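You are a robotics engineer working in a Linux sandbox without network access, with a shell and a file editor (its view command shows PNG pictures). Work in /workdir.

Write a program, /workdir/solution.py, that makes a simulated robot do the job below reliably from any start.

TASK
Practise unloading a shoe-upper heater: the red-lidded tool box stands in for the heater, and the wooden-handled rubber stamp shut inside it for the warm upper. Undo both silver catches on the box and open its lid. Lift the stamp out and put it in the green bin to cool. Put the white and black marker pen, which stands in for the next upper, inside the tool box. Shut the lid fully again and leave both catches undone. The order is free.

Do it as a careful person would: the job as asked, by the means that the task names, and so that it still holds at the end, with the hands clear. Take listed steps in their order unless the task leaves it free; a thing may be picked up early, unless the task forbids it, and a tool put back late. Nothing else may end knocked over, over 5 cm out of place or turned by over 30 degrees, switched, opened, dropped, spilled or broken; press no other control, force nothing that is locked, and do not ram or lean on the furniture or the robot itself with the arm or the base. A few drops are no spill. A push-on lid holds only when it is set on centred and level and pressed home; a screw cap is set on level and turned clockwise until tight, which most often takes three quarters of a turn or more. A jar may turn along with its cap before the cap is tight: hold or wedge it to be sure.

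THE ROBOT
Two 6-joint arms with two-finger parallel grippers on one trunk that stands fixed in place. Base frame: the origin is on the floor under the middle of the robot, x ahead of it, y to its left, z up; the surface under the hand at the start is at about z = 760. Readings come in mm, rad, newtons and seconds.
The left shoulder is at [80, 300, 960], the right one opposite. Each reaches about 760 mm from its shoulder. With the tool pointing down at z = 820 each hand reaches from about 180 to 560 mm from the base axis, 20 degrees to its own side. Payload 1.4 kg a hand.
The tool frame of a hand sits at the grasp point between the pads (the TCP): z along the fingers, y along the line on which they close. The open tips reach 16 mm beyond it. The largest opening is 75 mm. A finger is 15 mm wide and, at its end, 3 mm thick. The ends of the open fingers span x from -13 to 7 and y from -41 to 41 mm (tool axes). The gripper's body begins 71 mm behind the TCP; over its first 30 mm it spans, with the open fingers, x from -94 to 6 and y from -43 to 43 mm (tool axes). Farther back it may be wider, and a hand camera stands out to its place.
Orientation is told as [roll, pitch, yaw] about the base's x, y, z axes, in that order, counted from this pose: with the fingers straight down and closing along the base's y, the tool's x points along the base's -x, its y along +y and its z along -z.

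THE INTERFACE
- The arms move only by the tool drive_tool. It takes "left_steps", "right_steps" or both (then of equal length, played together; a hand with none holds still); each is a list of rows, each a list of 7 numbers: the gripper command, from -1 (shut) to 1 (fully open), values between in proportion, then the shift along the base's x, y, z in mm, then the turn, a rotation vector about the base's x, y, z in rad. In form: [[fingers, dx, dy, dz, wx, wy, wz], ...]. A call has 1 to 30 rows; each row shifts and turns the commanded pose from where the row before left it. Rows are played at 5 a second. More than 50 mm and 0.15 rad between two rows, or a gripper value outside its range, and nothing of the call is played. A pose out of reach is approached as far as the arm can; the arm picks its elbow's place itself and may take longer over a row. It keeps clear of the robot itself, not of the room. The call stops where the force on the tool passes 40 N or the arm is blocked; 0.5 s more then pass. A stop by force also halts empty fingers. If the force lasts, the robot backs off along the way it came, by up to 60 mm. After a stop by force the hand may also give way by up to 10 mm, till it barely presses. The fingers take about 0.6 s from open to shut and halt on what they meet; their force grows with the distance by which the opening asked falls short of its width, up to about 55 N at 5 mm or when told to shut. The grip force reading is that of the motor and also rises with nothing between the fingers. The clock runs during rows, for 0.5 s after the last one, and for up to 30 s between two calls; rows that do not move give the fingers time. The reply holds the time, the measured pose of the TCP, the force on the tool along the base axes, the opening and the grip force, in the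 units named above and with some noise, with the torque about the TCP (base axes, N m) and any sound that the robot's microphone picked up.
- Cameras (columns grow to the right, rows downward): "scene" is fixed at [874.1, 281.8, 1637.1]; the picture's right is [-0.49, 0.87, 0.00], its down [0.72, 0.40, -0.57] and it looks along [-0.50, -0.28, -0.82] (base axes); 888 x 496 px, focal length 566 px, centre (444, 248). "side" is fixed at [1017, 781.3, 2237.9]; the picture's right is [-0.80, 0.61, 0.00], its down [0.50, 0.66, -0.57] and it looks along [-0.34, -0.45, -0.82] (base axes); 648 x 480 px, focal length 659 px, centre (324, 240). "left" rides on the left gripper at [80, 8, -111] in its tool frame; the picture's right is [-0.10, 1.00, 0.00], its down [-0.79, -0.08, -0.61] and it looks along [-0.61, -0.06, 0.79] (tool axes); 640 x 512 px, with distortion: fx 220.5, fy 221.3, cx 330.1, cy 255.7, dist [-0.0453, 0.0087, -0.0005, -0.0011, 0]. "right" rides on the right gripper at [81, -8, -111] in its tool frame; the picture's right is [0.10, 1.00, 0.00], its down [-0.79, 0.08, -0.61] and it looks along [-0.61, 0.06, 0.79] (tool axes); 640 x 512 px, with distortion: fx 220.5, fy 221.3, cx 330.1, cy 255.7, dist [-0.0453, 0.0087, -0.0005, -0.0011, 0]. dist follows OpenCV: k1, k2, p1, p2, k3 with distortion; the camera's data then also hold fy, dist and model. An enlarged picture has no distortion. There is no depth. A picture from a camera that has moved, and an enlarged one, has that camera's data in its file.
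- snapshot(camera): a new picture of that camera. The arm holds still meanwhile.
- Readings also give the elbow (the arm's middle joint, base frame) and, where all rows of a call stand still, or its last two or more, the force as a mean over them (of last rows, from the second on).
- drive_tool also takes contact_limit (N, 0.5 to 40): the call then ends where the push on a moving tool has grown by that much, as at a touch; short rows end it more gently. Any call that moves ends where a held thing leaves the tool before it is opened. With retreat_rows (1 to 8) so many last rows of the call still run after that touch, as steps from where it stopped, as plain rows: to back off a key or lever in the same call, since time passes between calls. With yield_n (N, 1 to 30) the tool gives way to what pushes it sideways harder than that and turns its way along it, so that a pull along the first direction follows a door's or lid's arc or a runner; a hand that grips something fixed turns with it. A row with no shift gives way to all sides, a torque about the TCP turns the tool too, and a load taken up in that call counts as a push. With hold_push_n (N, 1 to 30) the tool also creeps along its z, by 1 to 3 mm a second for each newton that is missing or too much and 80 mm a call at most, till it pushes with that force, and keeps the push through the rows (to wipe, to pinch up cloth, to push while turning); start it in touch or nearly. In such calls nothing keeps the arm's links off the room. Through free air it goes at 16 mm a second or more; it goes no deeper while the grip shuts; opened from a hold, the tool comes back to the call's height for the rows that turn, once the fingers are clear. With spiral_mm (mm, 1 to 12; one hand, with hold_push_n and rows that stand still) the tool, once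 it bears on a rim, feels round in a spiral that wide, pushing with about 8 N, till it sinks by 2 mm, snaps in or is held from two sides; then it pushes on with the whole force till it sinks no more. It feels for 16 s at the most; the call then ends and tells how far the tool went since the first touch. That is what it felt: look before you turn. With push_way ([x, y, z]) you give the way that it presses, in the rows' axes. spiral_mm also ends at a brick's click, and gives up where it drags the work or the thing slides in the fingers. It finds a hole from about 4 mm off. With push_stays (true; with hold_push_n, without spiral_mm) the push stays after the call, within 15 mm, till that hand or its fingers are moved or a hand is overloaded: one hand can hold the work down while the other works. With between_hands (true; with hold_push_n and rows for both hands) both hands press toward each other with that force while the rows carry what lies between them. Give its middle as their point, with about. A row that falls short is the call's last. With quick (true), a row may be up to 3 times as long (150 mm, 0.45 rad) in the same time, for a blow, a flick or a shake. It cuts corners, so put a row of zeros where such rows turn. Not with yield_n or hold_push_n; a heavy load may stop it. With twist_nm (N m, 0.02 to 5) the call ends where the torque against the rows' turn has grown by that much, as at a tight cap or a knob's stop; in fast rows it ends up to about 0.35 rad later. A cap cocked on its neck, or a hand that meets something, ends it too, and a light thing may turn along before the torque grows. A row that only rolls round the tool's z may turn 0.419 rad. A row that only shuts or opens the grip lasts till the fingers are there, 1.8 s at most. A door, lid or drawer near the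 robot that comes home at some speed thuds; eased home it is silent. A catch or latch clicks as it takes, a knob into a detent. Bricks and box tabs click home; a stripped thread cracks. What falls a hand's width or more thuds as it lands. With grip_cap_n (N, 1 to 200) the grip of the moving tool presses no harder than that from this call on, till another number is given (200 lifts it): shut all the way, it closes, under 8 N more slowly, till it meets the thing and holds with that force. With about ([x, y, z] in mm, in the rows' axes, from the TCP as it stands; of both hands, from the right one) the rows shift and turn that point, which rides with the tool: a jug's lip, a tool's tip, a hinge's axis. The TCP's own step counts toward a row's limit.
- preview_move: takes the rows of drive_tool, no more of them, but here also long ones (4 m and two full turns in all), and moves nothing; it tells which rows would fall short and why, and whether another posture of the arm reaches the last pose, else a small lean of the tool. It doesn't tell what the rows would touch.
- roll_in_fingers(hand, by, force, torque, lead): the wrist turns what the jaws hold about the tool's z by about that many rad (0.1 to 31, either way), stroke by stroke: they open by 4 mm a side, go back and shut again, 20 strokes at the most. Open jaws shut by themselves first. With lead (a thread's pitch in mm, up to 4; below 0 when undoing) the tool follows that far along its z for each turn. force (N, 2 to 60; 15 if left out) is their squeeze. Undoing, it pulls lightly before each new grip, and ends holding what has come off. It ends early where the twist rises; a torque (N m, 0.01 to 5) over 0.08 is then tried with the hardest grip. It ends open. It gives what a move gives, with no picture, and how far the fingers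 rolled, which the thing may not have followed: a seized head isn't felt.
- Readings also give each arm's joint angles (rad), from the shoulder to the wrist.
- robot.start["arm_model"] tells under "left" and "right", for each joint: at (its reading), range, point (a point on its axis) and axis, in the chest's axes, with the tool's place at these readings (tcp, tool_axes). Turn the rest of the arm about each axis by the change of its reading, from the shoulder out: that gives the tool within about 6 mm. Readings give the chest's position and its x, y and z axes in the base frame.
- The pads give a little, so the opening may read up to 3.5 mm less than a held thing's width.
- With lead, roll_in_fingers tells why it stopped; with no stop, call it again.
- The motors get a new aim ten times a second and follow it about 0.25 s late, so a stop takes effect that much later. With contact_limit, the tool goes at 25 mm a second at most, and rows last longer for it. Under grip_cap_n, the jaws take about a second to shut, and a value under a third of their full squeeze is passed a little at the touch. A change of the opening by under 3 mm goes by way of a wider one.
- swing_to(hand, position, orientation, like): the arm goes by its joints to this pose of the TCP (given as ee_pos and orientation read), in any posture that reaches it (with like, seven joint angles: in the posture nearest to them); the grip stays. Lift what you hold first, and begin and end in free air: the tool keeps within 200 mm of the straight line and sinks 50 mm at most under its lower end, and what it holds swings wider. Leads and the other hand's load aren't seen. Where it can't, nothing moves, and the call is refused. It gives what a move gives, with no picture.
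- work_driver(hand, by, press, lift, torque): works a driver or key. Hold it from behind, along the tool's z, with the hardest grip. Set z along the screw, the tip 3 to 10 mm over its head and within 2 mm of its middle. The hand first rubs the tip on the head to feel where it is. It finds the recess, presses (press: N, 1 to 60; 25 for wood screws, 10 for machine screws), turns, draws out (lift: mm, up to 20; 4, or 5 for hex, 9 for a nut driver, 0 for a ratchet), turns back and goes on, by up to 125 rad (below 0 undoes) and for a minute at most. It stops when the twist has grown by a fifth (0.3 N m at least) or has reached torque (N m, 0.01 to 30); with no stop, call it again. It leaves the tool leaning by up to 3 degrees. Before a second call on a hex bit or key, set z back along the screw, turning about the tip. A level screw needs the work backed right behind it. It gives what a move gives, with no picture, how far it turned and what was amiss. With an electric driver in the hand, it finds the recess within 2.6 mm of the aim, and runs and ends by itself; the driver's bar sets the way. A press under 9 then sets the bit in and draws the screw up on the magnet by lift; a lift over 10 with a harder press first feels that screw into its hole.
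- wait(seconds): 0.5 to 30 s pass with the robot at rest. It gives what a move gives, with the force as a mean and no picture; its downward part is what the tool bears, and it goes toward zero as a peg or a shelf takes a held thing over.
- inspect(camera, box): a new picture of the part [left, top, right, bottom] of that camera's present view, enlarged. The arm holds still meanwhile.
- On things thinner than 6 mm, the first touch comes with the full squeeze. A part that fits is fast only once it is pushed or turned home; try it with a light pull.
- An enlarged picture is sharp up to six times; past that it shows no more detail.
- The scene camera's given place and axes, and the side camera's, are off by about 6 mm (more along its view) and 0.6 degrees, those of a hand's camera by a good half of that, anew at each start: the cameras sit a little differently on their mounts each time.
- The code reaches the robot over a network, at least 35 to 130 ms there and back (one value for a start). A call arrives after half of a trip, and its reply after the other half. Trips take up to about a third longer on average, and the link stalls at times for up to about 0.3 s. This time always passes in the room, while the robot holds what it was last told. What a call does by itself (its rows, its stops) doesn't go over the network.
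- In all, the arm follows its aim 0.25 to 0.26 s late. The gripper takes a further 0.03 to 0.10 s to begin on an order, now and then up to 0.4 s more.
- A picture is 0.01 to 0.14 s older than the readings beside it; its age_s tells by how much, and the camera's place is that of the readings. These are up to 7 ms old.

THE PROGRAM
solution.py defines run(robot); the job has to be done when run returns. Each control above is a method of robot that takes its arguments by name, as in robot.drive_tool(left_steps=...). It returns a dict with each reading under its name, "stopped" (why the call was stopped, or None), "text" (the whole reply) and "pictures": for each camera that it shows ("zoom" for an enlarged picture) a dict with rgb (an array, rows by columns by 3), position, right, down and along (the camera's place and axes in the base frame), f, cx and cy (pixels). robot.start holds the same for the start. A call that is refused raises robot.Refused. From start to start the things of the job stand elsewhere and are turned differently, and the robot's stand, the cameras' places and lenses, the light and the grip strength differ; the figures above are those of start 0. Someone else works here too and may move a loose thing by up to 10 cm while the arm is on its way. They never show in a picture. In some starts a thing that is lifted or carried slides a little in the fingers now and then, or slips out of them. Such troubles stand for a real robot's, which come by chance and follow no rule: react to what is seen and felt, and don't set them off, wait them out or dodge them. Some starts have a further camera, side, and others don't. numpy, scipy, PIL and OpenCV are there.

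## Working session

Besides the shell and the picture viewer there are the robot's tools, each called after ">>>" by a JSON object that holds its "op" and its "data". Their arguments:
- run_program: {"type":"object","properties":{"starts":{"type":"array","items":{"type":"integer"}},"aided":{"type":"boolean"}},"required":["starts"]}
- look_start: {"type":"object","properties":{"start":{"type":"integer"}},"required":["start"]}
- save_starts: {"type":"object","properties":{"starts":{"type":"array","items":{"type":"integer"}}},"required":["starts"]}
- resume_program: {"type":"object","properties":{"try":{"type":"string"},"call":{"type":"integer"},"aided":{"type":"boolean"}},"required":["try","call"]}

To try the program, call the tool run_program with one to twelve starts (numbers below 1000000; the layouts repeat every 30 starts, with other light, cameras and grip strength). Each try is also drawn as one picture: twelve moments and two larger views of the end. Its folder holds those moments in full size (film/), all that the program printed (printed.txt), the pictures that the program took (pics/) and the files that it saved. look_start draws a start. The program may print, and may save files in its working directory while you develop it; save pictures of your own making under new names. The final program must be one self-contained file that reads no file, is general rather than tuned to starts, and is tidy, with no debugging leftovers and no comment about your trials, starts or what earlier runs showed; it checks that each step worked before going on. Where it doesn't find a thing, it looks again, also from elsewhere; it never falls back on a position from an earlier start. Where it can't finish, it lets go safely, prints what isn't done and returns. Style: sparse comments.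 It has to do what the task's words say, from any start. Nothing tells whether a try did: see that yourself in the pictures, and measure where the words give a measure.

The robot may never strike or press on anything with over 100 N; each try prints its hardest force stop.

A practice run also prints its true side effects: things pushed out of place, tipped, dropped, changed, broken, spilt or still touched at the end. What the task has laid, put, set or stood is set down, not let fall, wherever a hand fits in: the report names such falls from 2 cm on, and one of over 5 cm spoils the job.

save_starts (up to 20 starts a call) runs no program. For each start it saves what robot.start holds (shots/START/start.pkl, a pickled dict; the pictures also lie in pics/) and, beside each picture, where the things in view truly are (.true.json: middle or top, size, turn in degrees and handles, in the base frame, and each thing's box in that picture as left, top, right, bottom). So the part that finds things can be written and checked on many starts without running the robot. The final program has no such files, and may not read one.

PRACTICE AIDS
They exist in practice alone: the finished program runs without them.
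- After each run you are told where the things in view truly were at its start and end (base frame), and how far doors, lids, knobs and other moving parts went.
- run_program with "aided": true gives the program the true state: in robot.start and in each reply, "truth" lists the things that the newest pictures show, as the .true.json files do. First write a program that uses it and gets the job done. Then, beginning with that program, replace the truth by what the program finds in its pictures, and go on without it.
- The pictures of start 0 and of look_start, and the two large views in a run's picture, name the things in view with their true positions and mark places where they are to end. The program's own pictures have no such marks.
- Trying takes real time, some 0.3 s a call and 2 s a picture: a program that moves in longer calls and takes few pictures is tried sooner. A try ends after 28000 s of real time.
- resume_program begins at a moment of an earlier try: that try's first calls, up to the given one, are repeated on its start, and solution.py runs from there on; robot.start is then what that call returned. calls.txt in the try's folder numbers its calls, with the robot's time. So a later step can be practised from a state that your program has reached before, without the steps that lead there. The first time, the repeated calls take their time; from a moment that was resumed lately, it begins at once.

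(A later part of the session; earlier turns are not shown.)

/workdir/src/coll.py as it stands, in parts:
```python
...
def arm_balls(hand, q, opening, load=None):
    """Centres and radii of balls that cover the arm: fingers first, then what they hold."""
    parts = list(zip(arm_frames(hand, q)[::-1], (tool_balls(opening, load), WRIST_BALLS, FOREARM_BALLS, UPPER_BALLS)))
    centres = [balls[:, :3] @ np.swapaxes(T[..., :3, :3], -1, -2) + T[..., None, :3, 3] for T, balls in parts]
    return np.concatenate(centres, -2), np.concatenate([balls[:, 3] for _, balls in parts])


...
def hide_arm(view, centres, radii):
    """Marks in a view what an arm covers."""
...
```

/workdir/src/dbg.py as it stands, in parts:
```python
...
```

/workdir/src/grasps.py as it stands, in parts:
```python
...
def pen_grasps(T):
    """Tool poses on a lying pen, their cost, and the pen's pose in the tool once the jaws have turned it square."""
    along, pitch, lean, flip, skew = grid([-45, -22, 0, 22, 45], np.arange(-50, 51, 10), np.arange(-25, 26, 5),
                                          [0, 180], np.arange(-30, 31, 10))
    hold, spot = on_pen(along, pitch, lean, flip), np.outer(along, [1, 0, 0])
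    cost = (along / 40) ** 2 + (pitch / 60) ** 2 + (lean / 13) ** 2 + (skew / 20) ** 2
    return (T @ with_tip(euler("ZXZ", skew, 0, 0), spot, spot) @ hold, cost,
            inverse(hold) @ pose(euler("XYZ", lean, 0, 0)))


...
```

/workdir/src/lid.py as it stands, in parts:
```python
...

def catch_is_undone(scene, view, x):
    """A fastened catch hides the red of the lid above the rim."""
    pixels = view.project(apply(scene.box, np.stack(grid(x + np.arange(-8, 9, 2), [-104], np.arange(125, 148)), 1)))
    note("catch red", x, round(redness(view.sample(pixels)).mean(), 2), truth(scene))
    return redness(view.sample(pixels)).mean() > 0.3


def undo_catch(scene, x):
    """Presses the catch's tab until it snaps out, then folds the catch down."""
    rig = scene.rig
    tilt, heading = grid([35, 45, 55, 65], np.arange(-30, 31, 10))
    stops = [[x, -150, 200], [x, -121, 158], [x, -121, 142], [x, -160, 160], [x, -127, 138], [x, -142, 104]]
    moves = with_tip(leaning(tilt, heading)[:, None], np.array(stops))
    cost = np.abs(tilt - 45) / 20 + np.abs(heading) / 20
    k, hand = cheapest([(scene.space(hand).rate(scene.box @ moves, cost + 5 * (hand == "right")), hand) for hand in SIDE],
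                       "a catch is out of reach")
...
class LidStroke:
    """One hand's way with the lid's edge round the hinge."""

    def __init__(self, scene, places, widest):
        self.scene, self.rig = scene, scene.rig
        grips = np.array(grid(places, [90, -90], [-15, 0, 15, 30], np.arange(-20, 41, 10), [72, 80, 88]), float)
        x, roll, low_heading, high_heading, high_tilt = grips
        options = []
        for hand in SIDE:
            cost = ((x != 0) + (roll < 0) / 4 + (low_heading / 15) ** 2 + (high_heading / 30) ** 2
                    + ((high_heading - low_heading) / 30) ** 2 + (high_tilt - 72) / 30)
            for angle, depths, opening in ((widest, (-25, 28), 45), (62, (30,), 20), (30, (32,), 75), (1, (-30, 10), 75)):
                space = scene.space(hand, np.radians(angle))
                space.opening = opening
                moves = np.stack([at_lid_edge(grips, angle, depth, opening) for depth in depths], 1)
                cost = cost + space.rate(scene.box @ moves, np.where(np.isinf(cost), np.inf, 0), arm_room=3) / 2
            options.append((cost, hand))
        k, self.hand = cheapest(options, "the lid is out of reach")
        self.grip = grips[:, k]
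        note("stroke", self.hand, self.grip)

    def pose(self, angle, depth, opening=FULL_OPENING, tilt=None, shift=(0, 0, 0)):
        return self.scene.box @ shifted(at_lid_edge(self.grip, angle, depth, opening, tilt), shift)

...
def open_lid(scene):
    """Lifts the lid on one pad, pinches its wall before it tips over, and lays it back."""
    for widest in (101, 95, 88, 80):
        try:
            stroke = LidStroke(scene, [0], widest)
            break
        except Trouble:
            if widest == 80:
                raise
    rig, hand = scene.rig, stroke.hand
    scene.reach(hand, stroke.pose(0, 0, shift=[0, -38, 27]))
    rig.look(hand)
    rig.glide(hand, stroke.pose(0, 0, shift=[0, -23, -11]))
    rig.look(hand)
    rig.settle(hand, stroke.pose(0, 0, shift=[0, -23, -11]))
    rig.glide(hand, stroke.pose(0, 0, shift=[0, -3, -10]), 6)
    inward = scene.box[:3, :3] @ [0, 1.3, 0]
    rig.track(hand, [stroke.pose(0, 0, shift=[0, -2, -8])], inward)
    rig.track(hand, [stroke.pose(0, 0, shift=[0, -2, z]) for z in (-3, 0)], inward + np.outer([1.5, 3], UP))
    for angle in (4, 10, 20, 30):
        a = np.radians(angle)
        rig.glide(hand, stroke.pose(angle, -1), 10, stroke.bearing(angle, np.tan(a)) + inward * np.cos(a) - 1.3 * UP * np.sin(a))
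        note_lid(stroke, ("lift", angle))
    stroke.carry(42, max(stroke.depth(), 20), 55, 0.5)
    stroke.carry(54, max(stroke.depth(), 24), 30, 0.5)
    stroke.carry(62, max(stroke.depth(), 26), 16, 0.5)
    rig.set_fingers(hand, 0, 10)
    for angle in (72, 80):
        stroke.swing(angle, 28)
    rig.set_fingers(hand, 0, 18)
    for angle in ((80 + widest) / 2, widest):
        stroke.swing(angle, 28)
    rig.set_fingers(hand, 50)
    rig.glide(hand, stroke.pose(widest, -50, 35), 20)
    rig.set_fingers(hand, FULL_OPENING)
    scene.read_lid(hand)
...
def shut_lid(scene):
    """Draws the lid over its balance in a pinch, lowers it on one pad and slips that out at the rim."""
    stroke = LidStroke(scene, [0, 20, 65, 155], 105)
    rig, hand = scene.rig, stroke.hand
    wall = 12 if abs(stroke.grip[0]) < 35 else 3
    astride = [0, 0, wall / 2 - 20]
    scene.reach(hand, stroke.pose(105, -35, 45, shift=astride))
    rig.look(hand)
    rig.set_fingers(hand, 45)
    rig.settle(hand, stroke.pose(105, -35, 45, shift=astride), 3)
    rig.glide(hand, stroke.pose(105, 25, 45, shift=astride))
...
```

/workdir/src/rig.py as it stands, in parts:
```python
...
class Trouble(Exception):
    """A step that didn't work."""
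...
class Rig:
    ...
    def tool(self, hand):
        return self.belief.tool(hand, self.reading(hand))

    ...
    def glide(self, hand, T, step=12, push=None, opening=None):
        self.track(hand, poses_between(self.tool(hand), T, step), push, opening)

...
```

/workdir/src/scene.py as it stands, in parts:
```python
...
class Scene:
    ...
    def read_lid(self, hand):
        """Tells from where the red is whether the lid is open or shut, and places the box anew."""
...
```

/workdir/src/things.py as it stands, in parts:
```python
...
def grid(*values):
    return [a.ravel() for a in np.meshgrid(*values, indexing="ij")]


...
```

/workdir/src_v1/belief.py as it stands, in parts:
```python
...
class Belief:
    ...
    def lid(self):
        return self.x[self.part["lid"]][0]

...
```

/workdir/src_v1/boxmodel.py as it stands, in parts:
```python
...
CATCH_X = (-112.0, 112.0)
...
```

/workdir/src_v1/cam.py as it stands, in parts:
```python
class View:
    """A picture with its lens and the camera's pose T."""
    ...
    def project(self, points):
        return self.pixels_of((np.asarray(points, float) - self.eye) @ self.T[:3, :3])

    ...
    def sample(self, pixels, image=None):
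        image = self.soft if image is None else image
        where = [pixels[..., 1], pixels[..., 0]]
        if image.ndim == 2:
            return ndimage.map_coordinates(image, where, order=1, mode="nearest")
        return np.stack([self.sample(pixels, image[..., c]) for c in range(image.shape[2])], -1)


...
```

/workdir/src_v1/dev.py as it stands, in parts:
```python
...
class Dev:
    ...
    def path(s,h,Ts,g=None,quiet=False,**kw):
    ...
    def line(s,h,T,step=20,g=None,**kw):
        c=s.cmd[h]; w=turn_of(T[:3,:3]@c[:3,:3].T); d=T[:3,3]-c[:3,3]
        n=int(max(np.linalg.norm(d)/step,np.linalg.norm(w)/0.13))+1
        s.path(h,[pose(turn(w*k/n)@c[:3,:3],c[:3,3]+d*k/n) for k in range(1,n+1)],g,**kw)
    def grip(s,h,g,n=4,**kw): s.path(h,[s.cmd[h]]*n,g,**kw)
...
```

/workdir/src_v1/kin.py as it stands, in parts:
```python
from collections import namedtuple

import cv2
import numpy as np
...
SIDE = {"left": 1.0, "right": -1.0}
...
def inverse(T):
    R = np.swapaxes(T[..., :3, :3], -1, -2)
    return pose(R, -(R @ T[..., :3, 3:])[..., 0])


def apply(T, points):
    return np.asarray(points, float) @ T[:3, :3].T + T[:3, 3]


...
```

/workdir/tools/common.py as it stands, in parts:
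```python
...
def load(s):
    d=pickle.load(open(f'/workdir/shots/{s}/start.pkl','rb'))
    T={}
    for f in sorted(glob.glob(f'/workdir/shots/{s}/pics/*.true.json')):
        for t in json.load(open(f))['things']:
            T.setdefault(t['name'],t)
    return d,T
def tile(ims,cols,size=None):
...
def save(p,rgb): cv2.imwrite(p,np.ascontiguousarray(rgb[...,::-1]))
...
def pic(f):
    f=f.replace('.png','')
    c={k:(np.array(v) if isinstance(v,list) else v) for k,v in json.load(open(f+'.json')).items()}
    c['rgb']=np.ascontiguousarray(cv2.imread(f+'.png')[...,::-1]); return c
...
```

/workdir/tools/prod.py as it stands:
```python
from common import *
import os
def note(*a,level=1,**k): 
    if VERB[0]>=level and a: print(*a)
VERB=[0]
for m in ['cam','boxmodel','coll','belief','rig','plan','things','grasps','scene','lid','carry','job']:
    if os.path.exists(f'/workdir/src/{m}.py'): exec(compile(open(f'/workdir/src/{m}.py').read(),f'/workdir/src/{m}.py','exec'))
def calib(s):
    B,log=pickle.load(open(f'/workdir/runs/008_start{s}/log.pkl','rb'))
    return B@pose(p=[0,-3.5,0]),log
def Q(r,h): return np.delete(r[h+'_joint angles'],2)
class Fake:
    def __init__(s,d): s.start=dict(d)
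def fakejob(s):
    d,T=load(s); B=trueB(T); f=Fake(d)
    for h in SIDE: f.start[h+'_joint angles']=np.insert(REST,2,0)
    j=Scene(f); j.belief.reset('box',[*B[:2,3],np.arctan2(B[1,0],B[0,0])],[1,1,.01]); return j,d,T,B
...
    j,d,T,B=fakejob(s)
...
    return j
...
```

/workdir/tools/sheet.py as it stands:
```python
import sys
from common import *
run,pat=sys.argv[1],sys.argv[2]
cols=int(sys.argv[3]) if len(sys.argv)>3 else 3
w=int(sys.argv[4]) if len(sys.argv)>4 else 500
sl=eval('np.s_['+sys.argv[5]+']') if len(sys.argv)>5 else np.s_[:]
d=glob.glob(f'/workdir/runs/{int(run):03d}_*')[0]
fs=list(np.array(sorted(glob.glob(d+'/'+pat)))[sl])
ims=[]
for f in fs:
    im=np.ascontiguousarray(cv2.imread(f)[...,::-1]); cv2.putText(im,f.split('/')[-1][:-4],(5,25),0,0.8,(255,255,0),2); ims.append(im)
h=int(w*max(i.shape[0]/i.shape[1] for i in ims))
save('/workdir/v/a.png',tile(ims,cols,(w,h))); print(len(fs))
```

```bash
    return np.concatenate(centres, -2), np.concatenate([balls[:, 3] for _, balls in parts])


'''+c[k:]
open('src/coll.py','w').write(c)
r=open('src/rig.py').read()
r=r.replace('''Held = namedtuple''','''class Slip(Trouble):
    """A move that ended because something left the fingers."""


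Held = namedtuple''')
r=r.replace('''                raise Trouble(f"the {hand} arm was stopped: {self.now['stopped']}")''','''                kind = Slip if "left the tool" in self.now["stopped"] else Trouble
                raise kind(f"the {hand} arm was stopped: {self.now['stopped']}")''')
r=r.replace('''    def look(self''','''    def release(self, hand, opening):
        self.held[hand], self.asked[hand] = None, self.opening(hand)
        self.play(hand, [self.aim[hand]] * 4, opening)

    def look(self''')
open('src/rig.py','w').write(r)
d=open('src/dbg.py').read()
i=d.index('def state(')
d=d[:i]+'''TN = {'marker pen': 'marker pen', 'stamp': 'rubber stamp', 'green bin': 'counting bin'}
def off(scene, shape):
    T = scene.where[shape]; t = DBG['truth'].get(TN[shape.name])
    if T is None: return None
    s = f"{apply(inverse(scene.box), T[:3, 3])} up {T[2,2]:.1f}"
    if t: s += f" err {T[:3, 3] - t['centre']} yaw {(np.degrees(np.arctan2(T[1, 0], T[0, 0])) - t['yaw'] + 90) % 180 - 90:.0f}"
    return s
def truth(scene):
    T = DBG['truth']; b = scene.box
    s = f"box {b[:2, 3]} {np.degrees(np.arctan2(b[1, 0], b[0, 0])):.1f}"
    if 'tool box lid' in T and 'tool box' in T:
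        a = np.radians(T['tool box']['yaw']); p = np.array(T['tool box lid']['pivot'])[:2] - 106 * np.array([-np.sin(a), np.cos(a)])
        s += f" true {p} {T['tool box']['yaw']} " + str([T[n]['now'] for n in ['left tool box catch', 'right tool box catch', 'tool box lid'] if n in T])
    return s
def note_lid(st, tag):
    rig, h = st.rig, st.hand
    if DBG.get('lidpics'): rig.robot.snapshot(camera='scene')
    T = inverse(st.scene.box) @ rig.tool(h); tip = apply(T, [0, -np.sign(T[2, 1]) * rig.opening(h) / 2, 16]); e = tip - st.depth() * T[:3, 2] - HINGE
    note('@', tag, 'tip', tip, 'depth', st.depth(), f'a {np.degrees(np.arctan2(e[2], -e[1])):.1f}', 'lag', (rig.lag(h) @ st.scene.box[:3, :3])[1:], rig.opening(h), truth(st.scene) if DBG.get('lidpics') else '')
def checkpoint(job):
    rig, sc = job.rig, job.scene; r = rig.robot
    st = dict(n=DBG['n'], job={k: v for k, v in job.__dict__.items() if k not in ('rig', 'scene')},
              scene={k: v for k, v in sc.__dict__.items() if k not in ('rig', 'belief', 'where', 'bench_views')}, where={s.name: T for s, T in sc.where.items()},
              rig={k: v for k, v in rig.__dict__.items() if k not in ('belief', 'robot', 'held', 'now')}, now={k: v for k, v in rig.now.items() if k != 'pictures'},
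              held={h: v and (v.shape.name, *v[1:]) for h, v in rig.held.items()}, belief=rig.belief.__dict__)
    pickle.dump(st, open(f"{DBG['n']}.ckpt", 'wb')); note('== checkpoint')
    if getattr(sc, 'bench_views', None) and not DBG.get('bv'): DBG['bv'] = 1; pickle.dump([v.__dict__ for v in sc.bench_views], open('bv.pkl', 'wb'))
def restore(robot, folder, n):
    import os
    st = pickle.load(open(f'/workdir/runs/{folder}/{n}.ckpt', 'rb')); S = {s.name: s for s in (PEN, STAMP, BIN)}
    r = Recorder(robot); r.start = dict(st['now'], pictures={c: None for c in st['rig']['fixed_cameras']}); job = Job(r); DBG['n'] = n
    job.__dict__.update(st['job']); job.scene.__dict__.update(st['scene']); job.rig.__dict__.update(st['rig']); job.rig.belief.__dict__.update(st['belief'])
    job.scene.where = {S[k]: T for k, T in st['where'].items()}; job.rig.held = {h: v and Held(S[v[0]], *v[1:]) for h, v in st['held'].items()}
    if os.path.exists(f'/workdir/runs/{folder}/bv.pkl'):
        for d in pickle.load(open(f'/workdir/runs/{folder}/bv.pkl', 'rb')):
            v = View.__new__(View); v.__dict__.update(d); job.scene.bench_views.append(v)
    return job
'''
d=d.replace("op={h: rig.opening(h) for h in SIDE}))","op={h: rig.opening(h) for h in SIDE}, load={h: bulk_of(rig.held[h]) for h in SIDE}))")
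open('src/dbg.py','w').write(d)
E
rm src/job0.py src/dev.py
cat > mk.sh <<'E'
#!/bin/bash
# mk.sh [folder n] ; env LID=1 for lid pictures
cd /workdir
if [ -n "$1" ]; then J="restore(robot, '$1', $2)"; else J="Job(Recorder(robot))"; fi
( for m in kin cam boxmodel coll belief rig plan things grasps scene lid carry job dbg; do cat src/$m.py; echo; echo; done
cat <<F
def run(robot):
    DBG['lidpics'] = ${LID:-0}
    try: $J.work()
    finally: dump()
F
) > solution.py
python3 -c "import solution"
E
sed -i "s/'grasps','job0'/'grasps','scene','lid','carry','job'/" tools/prod.py
sed -i 's/j=Job(f); j.belief/j=Scene(f); j.belief/' tools/prod.py
cat >> tools/prod.py <<'E'
def frame(t,z): return pose(turn([0,0,np.radians(t['yaw'])]),[*t['centre'][:2],z])
def fakescene(s):
    j,d,T,B=fakejob(s)
    j.where[PEN]=frame(T['marker pen'],769); j.where[BIN]=frame(T['counting bin'],795); j.where[STAMP]=B@pose(p=[50,0,43])
    j.bench_views=[View(d['pictures'][c]) for c in j.rig.fixed_cameras]
    return j
def off(*a): return ''
def truth(*a): return ''
E
cd tools; cat > t5.py <<'E'
from prod import *
import time
for s in eval(sys.argv[1]):
    j=fakescene(s); out=f'{s:2d} '; t=time.time()
    out+=' '.join(f'{min(o[0].min() for o in grasp_options(j,PEN,a)):4.1f}' for a in (0,LID_OPEN))
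    for w in (101,95,88,80):
        try: st=LidStroke(j,[0],w); out+=f' open {w} {st.hand[0]} {st.grip.astype(int)[1:]}'; break
        except Trouble: pass
    try: st=LidStroke(j,[0,20,65,155],105); out+=f' shut {st.hand[0]} {st.grip.astype(int)}'
    except Trouble: out+=' shut NONE'
    try:
        h,way,I=plan_grasp(j,PEN); j.belief.reset('lid',LID_OPEN,[.002]); 
        hs,ws,Is=plan_grasp(j,STAMP); out+=f' stamp {hs[0]} {np.degrees(np.arccos(-ws[0,2,2])):.0f}'
        j.where[STAMP]=None; j.rig.held[h]=Held(PEN,I); g,tk,It=plan_handover(j,h); out+=f' ho {apply(inverse(j.box),g[0,:3,3]).round()} {It[:3,3].round()}'
        j.rig.held[h]=None; out+=f' put {in_box(j,"left",Held(PEN,It),None)[0].min():.1f}'
    except Trouble as e: out+=' '+str(e)
    print(out,f'{time.time()-t:.0f}s',flush=True)
E
OMP_NUM_THREADS=1 python3 t5.py 'range(0,15)' > /tmp/a & OMP_NUM_THREADS=1 python3 t5.py 'range(15,30)' > /tmp/b; wait; cat /tmp/a /tmp/b
```

```text
 0  2.5  3.1 open 101 l [-90   0   0  80] shut l [  0 -90   0   0  88] stamp l 15 ho [139. -65. 195.] [ 45.  -0. -13.] put 1.3 2s
 1  1.9  9.2 open 101 l [-90   0   0  80] shut l [  0 -90   0   0  88] stamp l 15 ho [138. -66. 195.] [ 45.  -0. -13.] put 1.3 2s
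 2  2.2  4.3 open 101 l [90  0  0 72] shut l [  0 -90   0   0  72] stamp l 15 ho [ 68. -67. 245.] [-45.   0.  19.] put 1.1 4s
 3  1.0  2.5 open 101 l [-90   0   0  80] shut l [  0 -90   0   0  88] stamp l 15 ho [137. -68. 244.] [-45.   0.  19.] put 1.3 3s
 4  5.6  5.6 open 101 l [90  0  0 88] shut NONE stamp r 40 ho [141. -75. 199.] [32.  0. -3.] put 1.8 1s
 5  1.2  1.3 open 101 r [90 30 40 88] shut r [155  90  15  10  72] stamp r 20 ho [138. -67. 245.] [-45.   0.  19.] put 2.8 2s
 6  1.0  1.0 open 101 l [90  0  0 72] shut l [  0 -90   0   0  72] stamp l 10 ho [ 66. -67. 194.] [-45.   0.  19.] put 1.1 4s
 7  1.6  2.7 open 101 r [90 30 40 88] shut r [155  90  15  10  72] stamp r 20 ho [138. -66. 195.] [ 45.  -0. -13.] put 2.6 2s
 8  2.1  3.6 open 101 l [-90   0   0  80] shut l [  0 -90   0   0  88] stamp l 15 ho [138. -69. 197.] [39. -0. -4.] put 1.4 3s
 9  1.0  1.1 open 101 l [-90   0   0  80] shut l [  0 -90   0   0  88] stamp l 15 ho [137. -68. 244.] [-45.   0.  19.] put 1.3 3s
10  1.2  4.9 open 101 l [90  0 10 72] shut l [  0 -90   0   0  72] stamp l 10 ho [138. -69. 197.] [39. -0. -4.] put 1.3 2s
11  1.0  1.6 open 101 l [-90   0   0  72] shut l [  0 -90   0   0  80] stamp r 15 ho [ 67. -69. 194.] [-45.   0.  19.] put 1.3 3s
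12  2.3  2.5 open 101 l [90  0  0 72] shut l [  0 -90   0   0  72] stamp l 10 ho [ 90. -25. 197.] [16. -0.  0.] put 1.2 3s
13  1.1  3.2 open 101 l [90  0  0 72] shut l [ 0 90  0  0 72] stamp r 15 ho [136. -70. 247.] [39. -0. -4.] put 1.2 3s
14  1.4  2.7 open 101 r [90 30 40 88] shut r [155  90  15  10  72] stamp r 20 ho [138. -66. 195.] [ 45.  -0. -13.] put 2.6 1s
15  2.1  3.3 open 101 r [90 30 40 88] shut r [155  90  15  10  72] stamp r 20 ho [138. -69. 197.] [39.  0. -4.] put 2.6 2s
16  1.3  2.2 open 101 l [-90   0   0  72] shut l [  0 -90   0   0  80] stamp r 15 ho [ 67. -69. 194.] [-45.   0.  19.] put 1.3 3s
17  1.0  1.4 open 101 r [90 30 30 72] shut r [155  90  15  10  72] stamp r 15 ho [136. -69. 247.] [-45.   0.  19.] put 2.5 2s
18  1.8  5.9 open 101 l [-90   0   0  80] shut l [  0 -90   0   0  88] stamp l 15 ho [140. -20. 197.] [32. -0. -3.] put 1.8 2s
19  2.0  5.0 open 101 l [-90   0   0  80] shut l [  0 -90   0   0  88] stamp l 15 ho [154. -32. 198.] [24.  0. -1.] put 1.8 2s
20  1.8  2.9 open 95 l [-90   0   0  80] shut l [155 -90   0   0  80] stamp l 20 ho [138. -66. 195.] [ 45.  -0. -13.] put 2.5 2s
21  1.0  1.6 open 101 l [90  0 10 72] shut l [  0 -90   0   0  72] stamp l 15 ho [137. -68. 244.] [-45.   0.  19.] put 1.2 3s
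22  1.3  2.2 open 101 l [90  0 10 72] shut l [  0 -90   0   0  72] stamp l 10 ho [138. -66. 195.] [ 45.  -0. -13.] put 1.1 2s
23  1.0  1.9 open 101 l [-90   0   0  80] shut l [  0 -90   0   0  88] stamp l 15 ho [137. -68. 244.] [-45.   0.  19.] put 1.9 2s
24  1.1  2.0 open 101 r [90 30 30 72] shut r [155  90  15  10  72] stamp r 15 ho [138. -66. 195.] [ 45.  -0. -13.] put 2.3 2s
25  1.2  1.2 open 101 l [-90   0   0  80] shut l [  0 -90   0   0  88] stamp l 15 ho [137. -68. 244.] [-45.   0.  19.] put 1.3 3s
26  1.5  1.5 open 101 l [-90   0   0  80] shut l [  0 -90   0   0  88] stamp l 15 ho [138. -66. 195.] [ 45.  -0. -13.] put 1.8 2s
27  inf  inf open 101 l [90  0  0 72] shut l [ 0 90  0  0 80] the marker pen can't be grasped where it lies 0s
28  2.6  5.3 open 101 r [90 30 30 72] shut r [155  90  15  10  72] stamp r 15 ho [ 70. -70. 197.] [32. -0. -3.] put 2.2 2s
29  1.3  2.7 open 101 l [-90   0   0  80] shut l [  0 -90   0   0  88] stamp l 15 ho [138. -66. 195.] [ 45.  -0. -13.] put 1.3 2s
```

```bash
cd /workdir && python3 - <<'E'
def sub(f,a,b,n=1):
    s=open(f).read(); assert s.count(a)>=1,(f,a); open(f,'w').write(s.replace(a,b))
sub('src/grasps.py',"cost = (along / 40) ** 2 + (pitch / 60)","cost = ((np.abs(along) - 20) / 25) ** 2 + (pitch / 60)")
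sub('src/lid.py','''    def __init__(self, scene, places, widest):
        self.scene, self.rig = scene, scene.rig
        grips = np.array(grid(places, [90, -90], [-15, 0, 15, 30], np.arange(-20, 41, 10), [72, 80, 88]), float)
        x, roll, low_heading, high_heading, high_tilt = grips
        options = []
        for hand in SIDE:
            cost = ((x != 0) + (roll < 0) / 4 + (low_heading / 15) ** 2 + (high_heading / 30) ** 2
                    + ((high_heading - low_heading) / 30) ** 2 + (high_tilt - 72) / 30)
''','''    def __init__(self, scene, places, ends):
        self.scene, self.rig = scene, scene.rig
        grips = np.array(grid(places, [90, -90], [-15, 0, 15, 30], np.arange(-20, 41, 10), [72, 80, 88]), float)
        x, roll, low_heading, high_heading, high_tilt = grips
        options = []
        for hand, widest in product(SIDE, ends):
            cost = ((x != 0) + (roll < 0) / 4 + (low_heading / 15) ** 2 + (high_heading / 30) ** 2
                    + ((high_heading - low_heading) / 30) ** 2 + (high_tilt - 72) / 30 + (105 - widest) / 7)
''')
sub('src/lid.py','''            options.append((cost, hand))
        k, self.hand = cheapest''','''            options.append((cost, hand, widest))
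        k, self.hand, self.widest = cheapest''')
sub('src/lid.py','''    for widest in (101, 95, 88, 80):
        try:
            stroke = LidStroke(scene, [0], widest)
            break
        except Trouble:
            if widest == 80:
                raise
    rig, hand = scene.rig, stroke.hand
''','''    stroke = LidStroke(scene, [0], [101, 95, 88, 82])
    rig, hand, widest = scene.rig, stroke.hand, stroke.widest
''')
sub('src/lid.py',"LidStroke(scene, [0, 20, 65, 155], 105)","LidStroke(scene, [0, 20, -20, 65, -65, 155, -155], [105])")
sub('src/kin.py',"from collections import namedtuple\n","from collections import namedtuple\nfrom itertools import product\n")
sub('tools/t5.py','''    for w in (101,95,88,80):
        try: st=LidStroke(j,[0],w); out+=f' open {w} {st.hand[0]} {st.grip.astype(int)[1:]}'; break
        except Trouble: pass
    try: st=LidStroke(j,[0,20,65,155],105);''','''    st=LidStroke(j,[0],[101,95,88,82]); out+=f' open {st.widest} {st.hand[0]} {st.grip.astype(int)[1:]}'
    try: st=LidStroke(j,[0, 20, -20, 65, -65, 155, -155],[105]);''')
E
cat > tools/ed.py <<'E'
def sub(f,a,b):
    f='/workdir/src/'+f+'.py' if '/' not in f else f
    s=open(f).read(); assert s.count(a)==1,(f,s.count(a),a); open(f,'w').write(s.replace(a,b))
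E
cd tools; python3 t5.py '[0,4,5,17,20]'; cd ..; LID=1 ./mk.sh
```

```text
 0  2.3  2.8 open 101 l [-90   0   0  80] shut l [  0 -90   0   0  88] stamp l 15 ho [160. -25. 197.] [16. -0.  0.] put 1.4 2s
 4  5.5  5.5 open 101 l [90  0  0 88] shut l [-155   90    0    0   88] stamp r 40 ho [ 87. -62. 202.] [-15.   0.   8.] put 2.0 2s
 5  1.3  1.3 open 95 l [-90   0   0  88] shut r [155  90  15  10  72] stamp r 20 ho [147. -87. 197.] [32.  0. -3.] put 2.7 2s
17  1.0  1.3 open 95 l [-90   0   0  80] shut r [155  90  15  10  72] stamp r 15 ho [147. -88. 197.] [32. -0. -3.] put 2.2 2s
20  1.7  2.6 open 95 l [-90   0   0  80] shut l [155 -90   0   0  80] stamp l 20 ho [154. -32. 198.] [24.  0. -1.] put 2.1 2s
```

>>> {"op": "run_program", "data": {"starts": [0], "aided": true}}

```text
start 0: the program ran to its end; ended at 190 s after 167 calls; force stops 0; side effects: stamp was dragged, not carried; picture: runs/017_start0/film.png
truly, at the start (base frame, mm): left tool box catch middle [574.0, 220.0, 880.0], turned to 0.1 degrees (shut 0.0, open 80.0); right tool box catch middle [416.0, 62.0, 880.0], turned to 0.1 degrees (shut 0.0, open 80.0); tool box lid middle [575.0, 62.0, 927.0], turned to -0.0 degrees (shut 0.0, open 105.0); rubber stamp middle [541.0, 25.0, 803.0], turned -135.0 degrees; counting bin middle [359.0, -173.0, 795.0], turned -143.0 degrees; marker pen middle [551.0, -180.0, 769.0], turned -131.0 degrees; tool box middle [575.0, 62.0, 821.0], turned -135.0 degrees; ink pad middle [438.0, -368.0, 768.0], turned -135.0 degrees; battery fan speed dial middle [582.0, -469.0, 807.0], turned to 0.0 degrees (shut 0.0, open 120.0); paper packing slip middle [161.0, -210.0, 760.0], its own corners [[173.0, -120.0, 761.0], [72.0, -228.0, 760.0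], [148.0, -300.0, 760.0], [249.0, -192.0, 761.0]], 100% lying open; battery fan middle [576.0, -539.0, 959.0], turned 175.0 degrees; battery fan vanes middle [579.0, -497.0, 1025.0], turned to 0.0 degrees (shut 0.0, open 180.0); reject bin middle [732.0, -414.0, 805.0], turned -135.0 degrees; rusty small nut middle [728.0, -438.0, 769.0], turned -90.0 degrees; small washer middle [778.0, -273.0, 765.0], turned -106.0 degrees; small washer middle [788.0, -302.0, 765.0], turned -113.0 degrees
truly, at the end (base frame, mm): left tool box catch middle [612.0, 197.0, 880.0], turned to 0.1 degrees (shut 0.0, open 80.0); right tool box catch middle [445.0, 48.0, 880.0], turned to 0.1 degrees (shut 0.0, open 80.0); tool box lid middle [603.0, 39.0, 927.0], turned to -0.0 degrees (shut 0.0, open 105.0); counting bin middle [359.0, -173.0, 795.0], turned -143.0 degrees; marker pen middle [551.0, -180.0, 769.0], turned -131.0 degrees; tool box middle [603.0, 39.0, 821.0], turned -138.0 degrees; battery fan vanes middle [579.0, -497.0, 1025.0], turned to 0.0 degrees (shut 0.0, open 180.0); ink pad middle [438.0, -368.0, 768.0], turned -135.0 degrees; battery fan middle [576.0, -539.0, 959.0], turned 175.0 degrees; battery fan speed dial middle [582.0, -469.0, 807.0], turned to 0.0 degrees (shut 0.0, open 120.0); paper packing slip middle [161.0, -210.0, 760.0], its own corners [[173.0, -120.0, 761.0], [72.0, -228.0, 760.0], [148.0, -300.0, 760.0], [249.0, -192.0, 761.0]], 100% lying open
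truly, parts that move: left tool box catch turns from 0 (shut) to 80 (open) degrees: 0.1 at the start, 0.1 to 0.2 on the way, 0.1 at the end; right tool box catch turns from 0 (shut) to 80 (open) degrees: 0.1 at the start, 0.1 to 0.2 on the way, 0.1 at the end; tool box lid turns from 0 (shut) to 105 (open) degrees: -0 at the start, -0 to 0.2 on the way, -0 at the end; battery fan speed dial turns from 0 (shut) to 120 (open) degrees: 0 at the start, 0 to 0 on the way, 0 at the end; battery fan vanes turns from 0 (shut) to 180 (open) degrees: 0 at the start, 0 to 0 on the way, 0 at the end
Trouble: the left arm was stopped: stopped in row 7 (left hand): the arm was blocked (hand on something outside); the commanded pose is now the measured one
Trouble: the lid didn't open
Trouble: the lid didn't open
Trouble: the lid didn't open
```

```bash
cd /workdir; head -70 runs/017_start0/notes.txt | cut -c1-190; cd tools; python3 sheet.py 17 'pics/*t.png' 3 520 2:8
```

```text
0 == checkpoint
0    fit n=167 share=0.92 surprise=0 d=[ 0.4  6.3 -4.2] [-0.1 -0.  -0.2 -0. ]
0    fit n=171 share=0.93 surprise=1 d=[-0.9  0.3 -4. ] [0.3 0.2 0.3 0. ]
0    fit n=49 share=0.74 surprise=1 d=[ 2.4 -1.7 -1.7] [ 1.7  0.2 -1.1 -0. ]
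0    fit n=76 share=0.62 surprise=2 d=[ 6.6  3.7 -1.5] [ 1.5 -1.4  0.5 -0. ]
3    fit n=75 share=0.76 surprise=2 d=[-1.6 -2.5  2.2] [0.3 0.6 0.2 0. ]
5    fit n=121 share=0.70 surprise=1 d=[-2.5  1.   1.1] [ 0.   0.2 -0.2  0. ]
8    fit n=129 share=0.84 surprise=7 d=[ 1.2 -2.9 -2.8] [ 0.5 -0.8 -0.3  0. ]
10    fit n=119 share=0.86 surprise=4 d=[ 3.7 -0.4  1.8] [ 0.3 -0.1  0.6  0. ]
11    fit n=175 share=0.97 surprise=0 d=[-0.2 -0.6 -0.1] [-0.  0. -0. -0.]
12    fit n=172 share=0.92 surprise=0 d=[ 0.2  0.1 -0.1] [ 0. -0.  0.  0.]
12    green bin [ 354.2 -163.1  795. ] match 0.93 share 0.86 [10973]
12 survey green bin [314.9   6.7  35. ] up 1.0 err [-4.8  9.9  0. ] yaw -0
12    marker pen [ 549.3 -174.6  769. ] match 0.67 share 0.74 [1463]
12    marker pen [ 742.7 -233.7  769. ] match 0.04 share 0.30 [-310]
12    marker pen [ 819.3 -173.3  769. ] match 0.03 share 0.34 [-621]
12 survey marker pen [185.2 152.9   9. ] up 1.0 err [-1.7  5.4  0. ] yaw -4
12 == checkpoint
12    cheapest a catch is out of reach [0.0, 7.0]
14    fit n=115 share=0.75 surprise=2 d=[ 2.  -0.5 -2.1] [ 0.1  0.  -0.2 -0. ]
14 catch red 112.0 0.42 box [571.6  64.1] -134.9 true [576.  60.] -135.0 [0.1, 0.1, -0.0]
14    cheapest a catch is out of reach [0.0, inf]
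16    fit n=118 share=0.74 surprise=1 d=[-1.6  1.   0.3] [-0.1 -0.   0.  -0. ]
16 catch red -112.0 0.48 box [571.4  64.3] -134.9 true [576.  60.] -135.0 [0.1, 0.1, -0.0]
16    cheapest the lid is out of reach [1.1, 1.6, 2.6, 3.4, inf, inf, inf, inf]
16 stroke left [  0. -90.   0.   0.  72.]
18    fit n=82 share=0.80 surprise=1 d=[-0.6 -1.2  0. ] [ 0.2 -0.1  0.   0. ]
20    fit n=43 share=0.80 surprise=1 d=[ 0.5 -0.5  0.4] [-0.  0.  0.  0.]
20    settle 0 1.3
25 @ ('lift', 4) tip [  -0.9 -104.3  128.2] depth 0 a 1.1 lag [-11.3 -49.5] 74.9 box [571.2  64.6] -134.9 true [576.  60.] -135.0 [0.1, 0.1, 0.2]
27 @ ('lift', 10) tip [   2.4 -108.7  129.5] depth 0 a 1.5 lag [ -8.1 -54. ] 74.9 box [571.2  64.6] -134.9 true [573.7  59.6] -134.0 [0.1, 0.1, 0.2]
28 stopped stopped in row 7 (left hand): the arm was blocked (hand on something outside); the commanded pose is now the measured one
28 TROUBLE the left arm was stopped: stopped in row 7 (left hand): the arm was blocked (hand on something outside); the commanded pose is now the measured one
28 == checkpoint
28    cheapest a catch is out of reach [0.0, 6.9]
30    fit n=86 share=0.57 surprise=2 d=[ 2.1 -1.1  0.3] [ 0.1 -0.   0.2  0. ]
30 catch red 112.0 0.38 box [570.9  64.7] -134.9 true [575.7  57.6] -134.0 [0.1, 0.2, -0.0]
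30    cheapest a catch is out of reach [0.0, inf]
32    fit n=132 share=0.77 surprise=2 d=[ 1.7  1.3 -1.1] [-0.1 -0.2  0.  -0. ]
32 catch red -112.0 0.53 box [570.8  64.5] -134.9 true [575.7  57.6] -134.0 [0.1, 0.2, -0.0]
32    cheapest the lid is out of reach [1.0, 1.6, 2.6, 3.4, inf, inf, inf, inf]
32 stroke left [  0. -90.   0.   0.  72.]
34    fit n=71 share=0.72 surprise=0 d=[-0.2 -0.6 -1. ] [-0.  -0.  -0.1 -0. ]
36    fit n=46 share=0.79 surprise=0 d=[ 0.1 -0.4  0.3] [-0.  -0.1  0.  -0. ]
41    settle 4 2.5
46 @ ('lift', 4) tip [ -7.  -87.6 173.6] depth 8 a 14.3 lag [-0.3 -4.3] 74.9 box [570.8  64.4] -134.9 true [584.  50.] -135.0 [0.1, 0.1, -0.0]
48 @ ('lift', 10) tip [ -5.7 -84.5 208.5] depth 0 a 23.9 lag [ 5.  22.6] 74.9 box [570.8  64.4] -134.9 true [586.4  51.3] -136.0 [0.1, 0.1, -0.0]
50 @ ('lift', 20) tip [ -0.6 -80.  233.8] depth 0 a 30.6 lag [ 3.9 21.3] 74.9 box [570.8  64.4] -134.9 true [586.4  51.3] -136.0 [0.1, 0.1, -0.0]
52 @ ('lift', 30) tip [  0.3 -65.9 258.2] depth 0 a 38.0 lag [ 2.4 10.6] 74.9 box [570.8  64.4] -134.9 true [586.4  51.3] -136.0 [0.1, 0.1, -0.0]
54 @ ('carry', 42, 20) tip [  0.3 -20.4 299.7] depth 0 a 54.3 lag [ 2.6 19.8] 54.9 box [570.8  64.4] -134.9 true [586.4  51.3] -136.0 [0.1, 0.1, -0.0]
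56 @ ('carry', 54, 24) tip [  0.   13.1 323.9] depth 0 a 65.1 lag [ 2.  19.9] 29.9 box [570.8  64.4] -134.9 true [586.4  51.3] -136.0 [0.1, 0.1, -0.0]
58 @ ('carry', 62, 26) tip [  0.3  38.  336. ] depth 0 a 72.2 lag [ 1.3 21. ] 16.0 box [570.8  64.4] -134.9 true [586.4  51.3] -136.0 [0.1, 0.1, -0.0]
61 @ ('swing', 72, 28) tip [ -2.  71. 344.] depth 12 a 77.9 lag [-0.3 20.1] 0.1 box [570.8  64.4] -134.9 true [586.4  51.3] -136.0 [0.1, 0.1, -0.0]
63 @ ('swing', 80, 28) tip [ -0.9 100.1 350.9] depth 25 a 82.2 lag [ 0.9 22. ] 0.1 box [570.8  64.4] -134.9 true [586.4  51.3] -136.0 [0.1, 0.1, -0.0]
66 @ ('swing', 90.5, 28) tip [ -2.7 136.5 352.7] depth 30 a 90.1 lag [ 0.1 23.1] 0.1 box [570.8  64.4] -134.9 true [586.4  51.3] -136.0 [0.1, 0.1, -0.0]
68 @ ('swing', 101, 28) tip [ -4.3 174.4 349. ] depth 28 a 100.1 lag [ 1.9 24.7] 0.1 box [570.8  64.4] -134.9 true [586.4  51.3] -136.0 [0.1, 0.1, -0.0]
74    fit n=39 share=0.30 surprise=0 d=[ 1.7 -0.2  0. ] [-0.  -0.1 -0.2 -0. ]
74    fit n=85 share=0.63 surprise=3 d=[ 9.5  0.3 -0. ] [ 0.  -0.2 -0.2  0. ]
74    fit n=29 share=0.48 surprise=0 d=[0.1 0.7 0.4] [ 0.1 -0.  -0.  -0. ]
74    fit n=126 share=0.94 surprise=0 d=[ 8.9 -2.   1.3] [-0.  -0.1 -0.2  0. ]
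74    fit n=135 share=0.97 surprise=0 d=[ 0.3  0.  -0.1] [ 0. -0.  0.  0.]
74    fit n=62 share=0.97 surprise=1 d=[-1.1  1.7  0.8] [-0.  -0.1 -0.1 -0. ]
74 read_lid [0.91, 0.03] [15, 15, 0.06] box [580.3  54.8] -135.4 true [586.4  51.3] -136.0 [0.1, 0.1, -0.0]
74 TROUBLE the lid didn't open
74 == checkpoint
74    cheapest a catch is out of reach [0.0, 6.5]
76    fit n=115 share=0.75 surprise=1 d=[ 1.5 -0.  -0.9] [ 0.  -0.1  0.  -0. ]
76 catch red 112.0 0.47 box [580.1  54.7] -135.4 true [586.4  51.3] -136.0 [0.1, 0.1, -0.0]
76    cheapest a catch is out of reach [0.0, inf]
78    fit n=119 share=0.71 surprise=1 d=[-1.   0.6  0.2] [-0.   0.1 -0.2  0. ]
6
```

View /workdir/v/a.png

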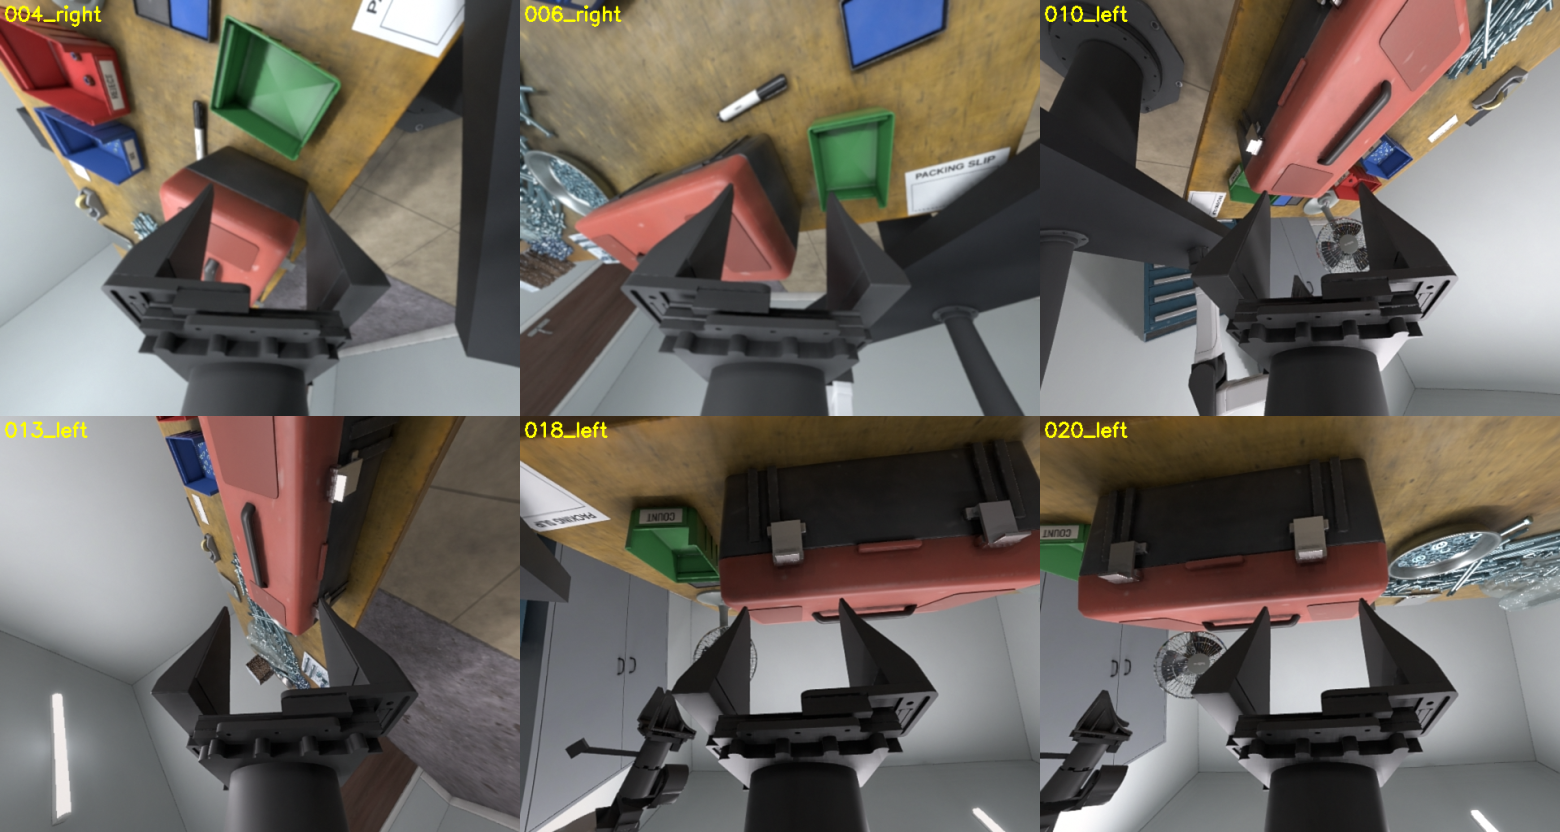

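```bash
cd /workdir/tools; cat >> prod.py <<'E'
def runviews(run,start=None):
    d=glob.glob(f'/workdir/runs/{int(run):03d}_*')[0]
    L=pickle.load(open(d+'/log.pkl','rb'))
    fs=sorted(f for f in glob.glob(d+'/pics/*.png') if not f.split('/')[-1].startswith('000'))
    snaps=[i for i,c in enumerate(L['calls']) if c[0] in('snapshot','inspect')]
    n0=min([int(os.path.basename(f)[:-5]) for f in glob.glob(d+'/[0-9]*.ckpt')]+[10**6])%10**6
    fs=fs[-len(snaps):]; out=[]
    for v in L['views']:
        k=[j for j,i in enumerate(snaps) if i<=v['n']-n0 and L['calls'][i][1]['camera']==v['camera']]
        f=fs[k[-1]] if k else d+f"/pics/000_{v['camera']}.png"
        out.append(dict(v,file=f,call=L['calls'][snaps[k[-1]] if k else 0][2]))
    return out
def mkview(v):
    w=View(pic(v['file'])); w.T=v['T']
    for h in SIDE: hide_arm(w,*arm_balls(h,v['q'][h],v['op'][h],v.get('load',{}).get(h)))
    return w
E
cat > t6.py <<'E'
from prod import *
ims=[]
for run,sel in ((17,[14,16,30,32]),(15,[7,9,22,24,37,39])):
  for v in runviews(run):
    if v['camera']=='left' and 5<v['n']<40:
        w=mkview(v); e=apply(inverse(v['box']),w.eye)
        if e[2]>300 or e[1]>-200: continue
        for x in CATCH_X:
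            X,Z=np.meshgrid(np.arange(x-40,x+40,.5),np.arange(165,90,-.5))
            im=np.uint8(w.sample(w.project(apply(v['box'],np.stack([X,0*X-104,Z],-1)))))
            for z in (124,130,140,150): cv2.line(im,(0,(165-z)*2),(10,(165-z)*2),(255,255,0))
            cv2.putText(im,f"{run} {v['n']} {(e-[x,0,0]).astype(int)}",(0,10),0,.33,(255,255,0)); ims.append(im)
save('/workdir/v/a.png',tile(ims,8,(200,188)))
E
python3 t6.py
```

```text
(no output)
```

View /workdir/v/a.png

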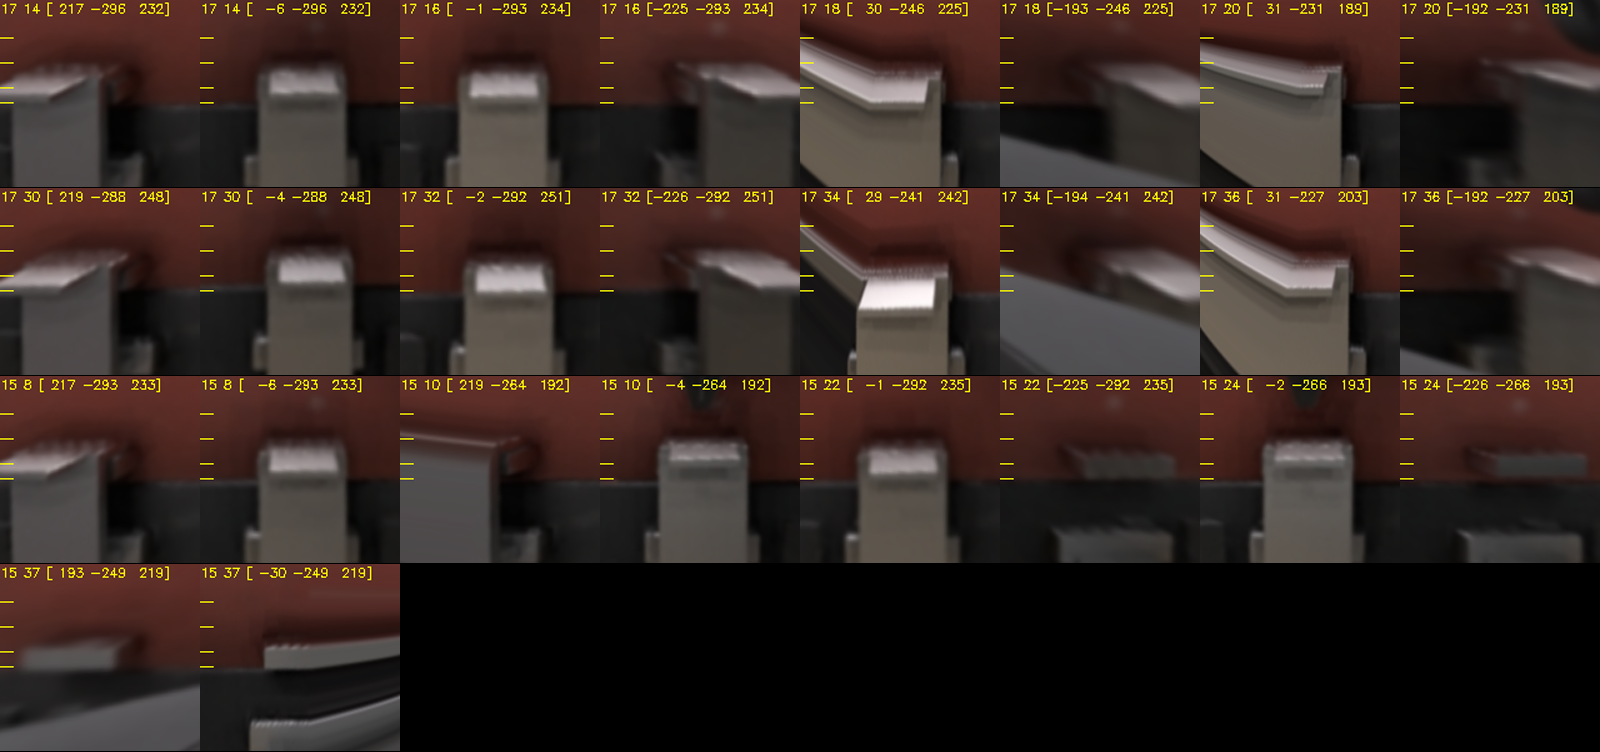

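```bash
cd /workdir/tools; python3 - <<'E'
from ed import sub
s=open('/workdir/src/lid.py').read()
i=s.index('def catch_is_undone'); k=s.index('def undo_catch')
s=s[:i]+'''def catch_is_undone(scene, view, x):
    """Under the rim, a fastened catch shows bright against the dark body."""
    def brightness(across):
        points = np.stack(grid(x + np.array(across), [-104], np.arange(110, 120)), 1)
        return np.median(view.sample(view.project(apply(scene.box, points))).max(-1)) + 5

    contrast = brightness([-8, -4, 0, 4, 8]) / brightness([-32, -28, 28, 32])
    note("catch", x, round(contrast, 2), truth(scene))
    return contrast < 1.4


'''+s[k:]
open('/workdir/src/lid.py','w').write(s)
sub('lid','''        note_lid(stroke, ("lift", angle))
''','''        note_lid(stroke, ("lift", angle))
        if abs((rig.tool(hand) - stroke.pose(angle, -1))[2, 3] + 2) > 12:
            rig.glide(hand, stroke.pose(0, 0, shift=[0, -45, 3.6 * angle - 14]), 15)
            scene.read_lid(hand)
            raise Trouble("the lid doesn't come up with the finger")
''')
E
cd ..; LID=1 ./mk.sh
```

```text
(no output)
```

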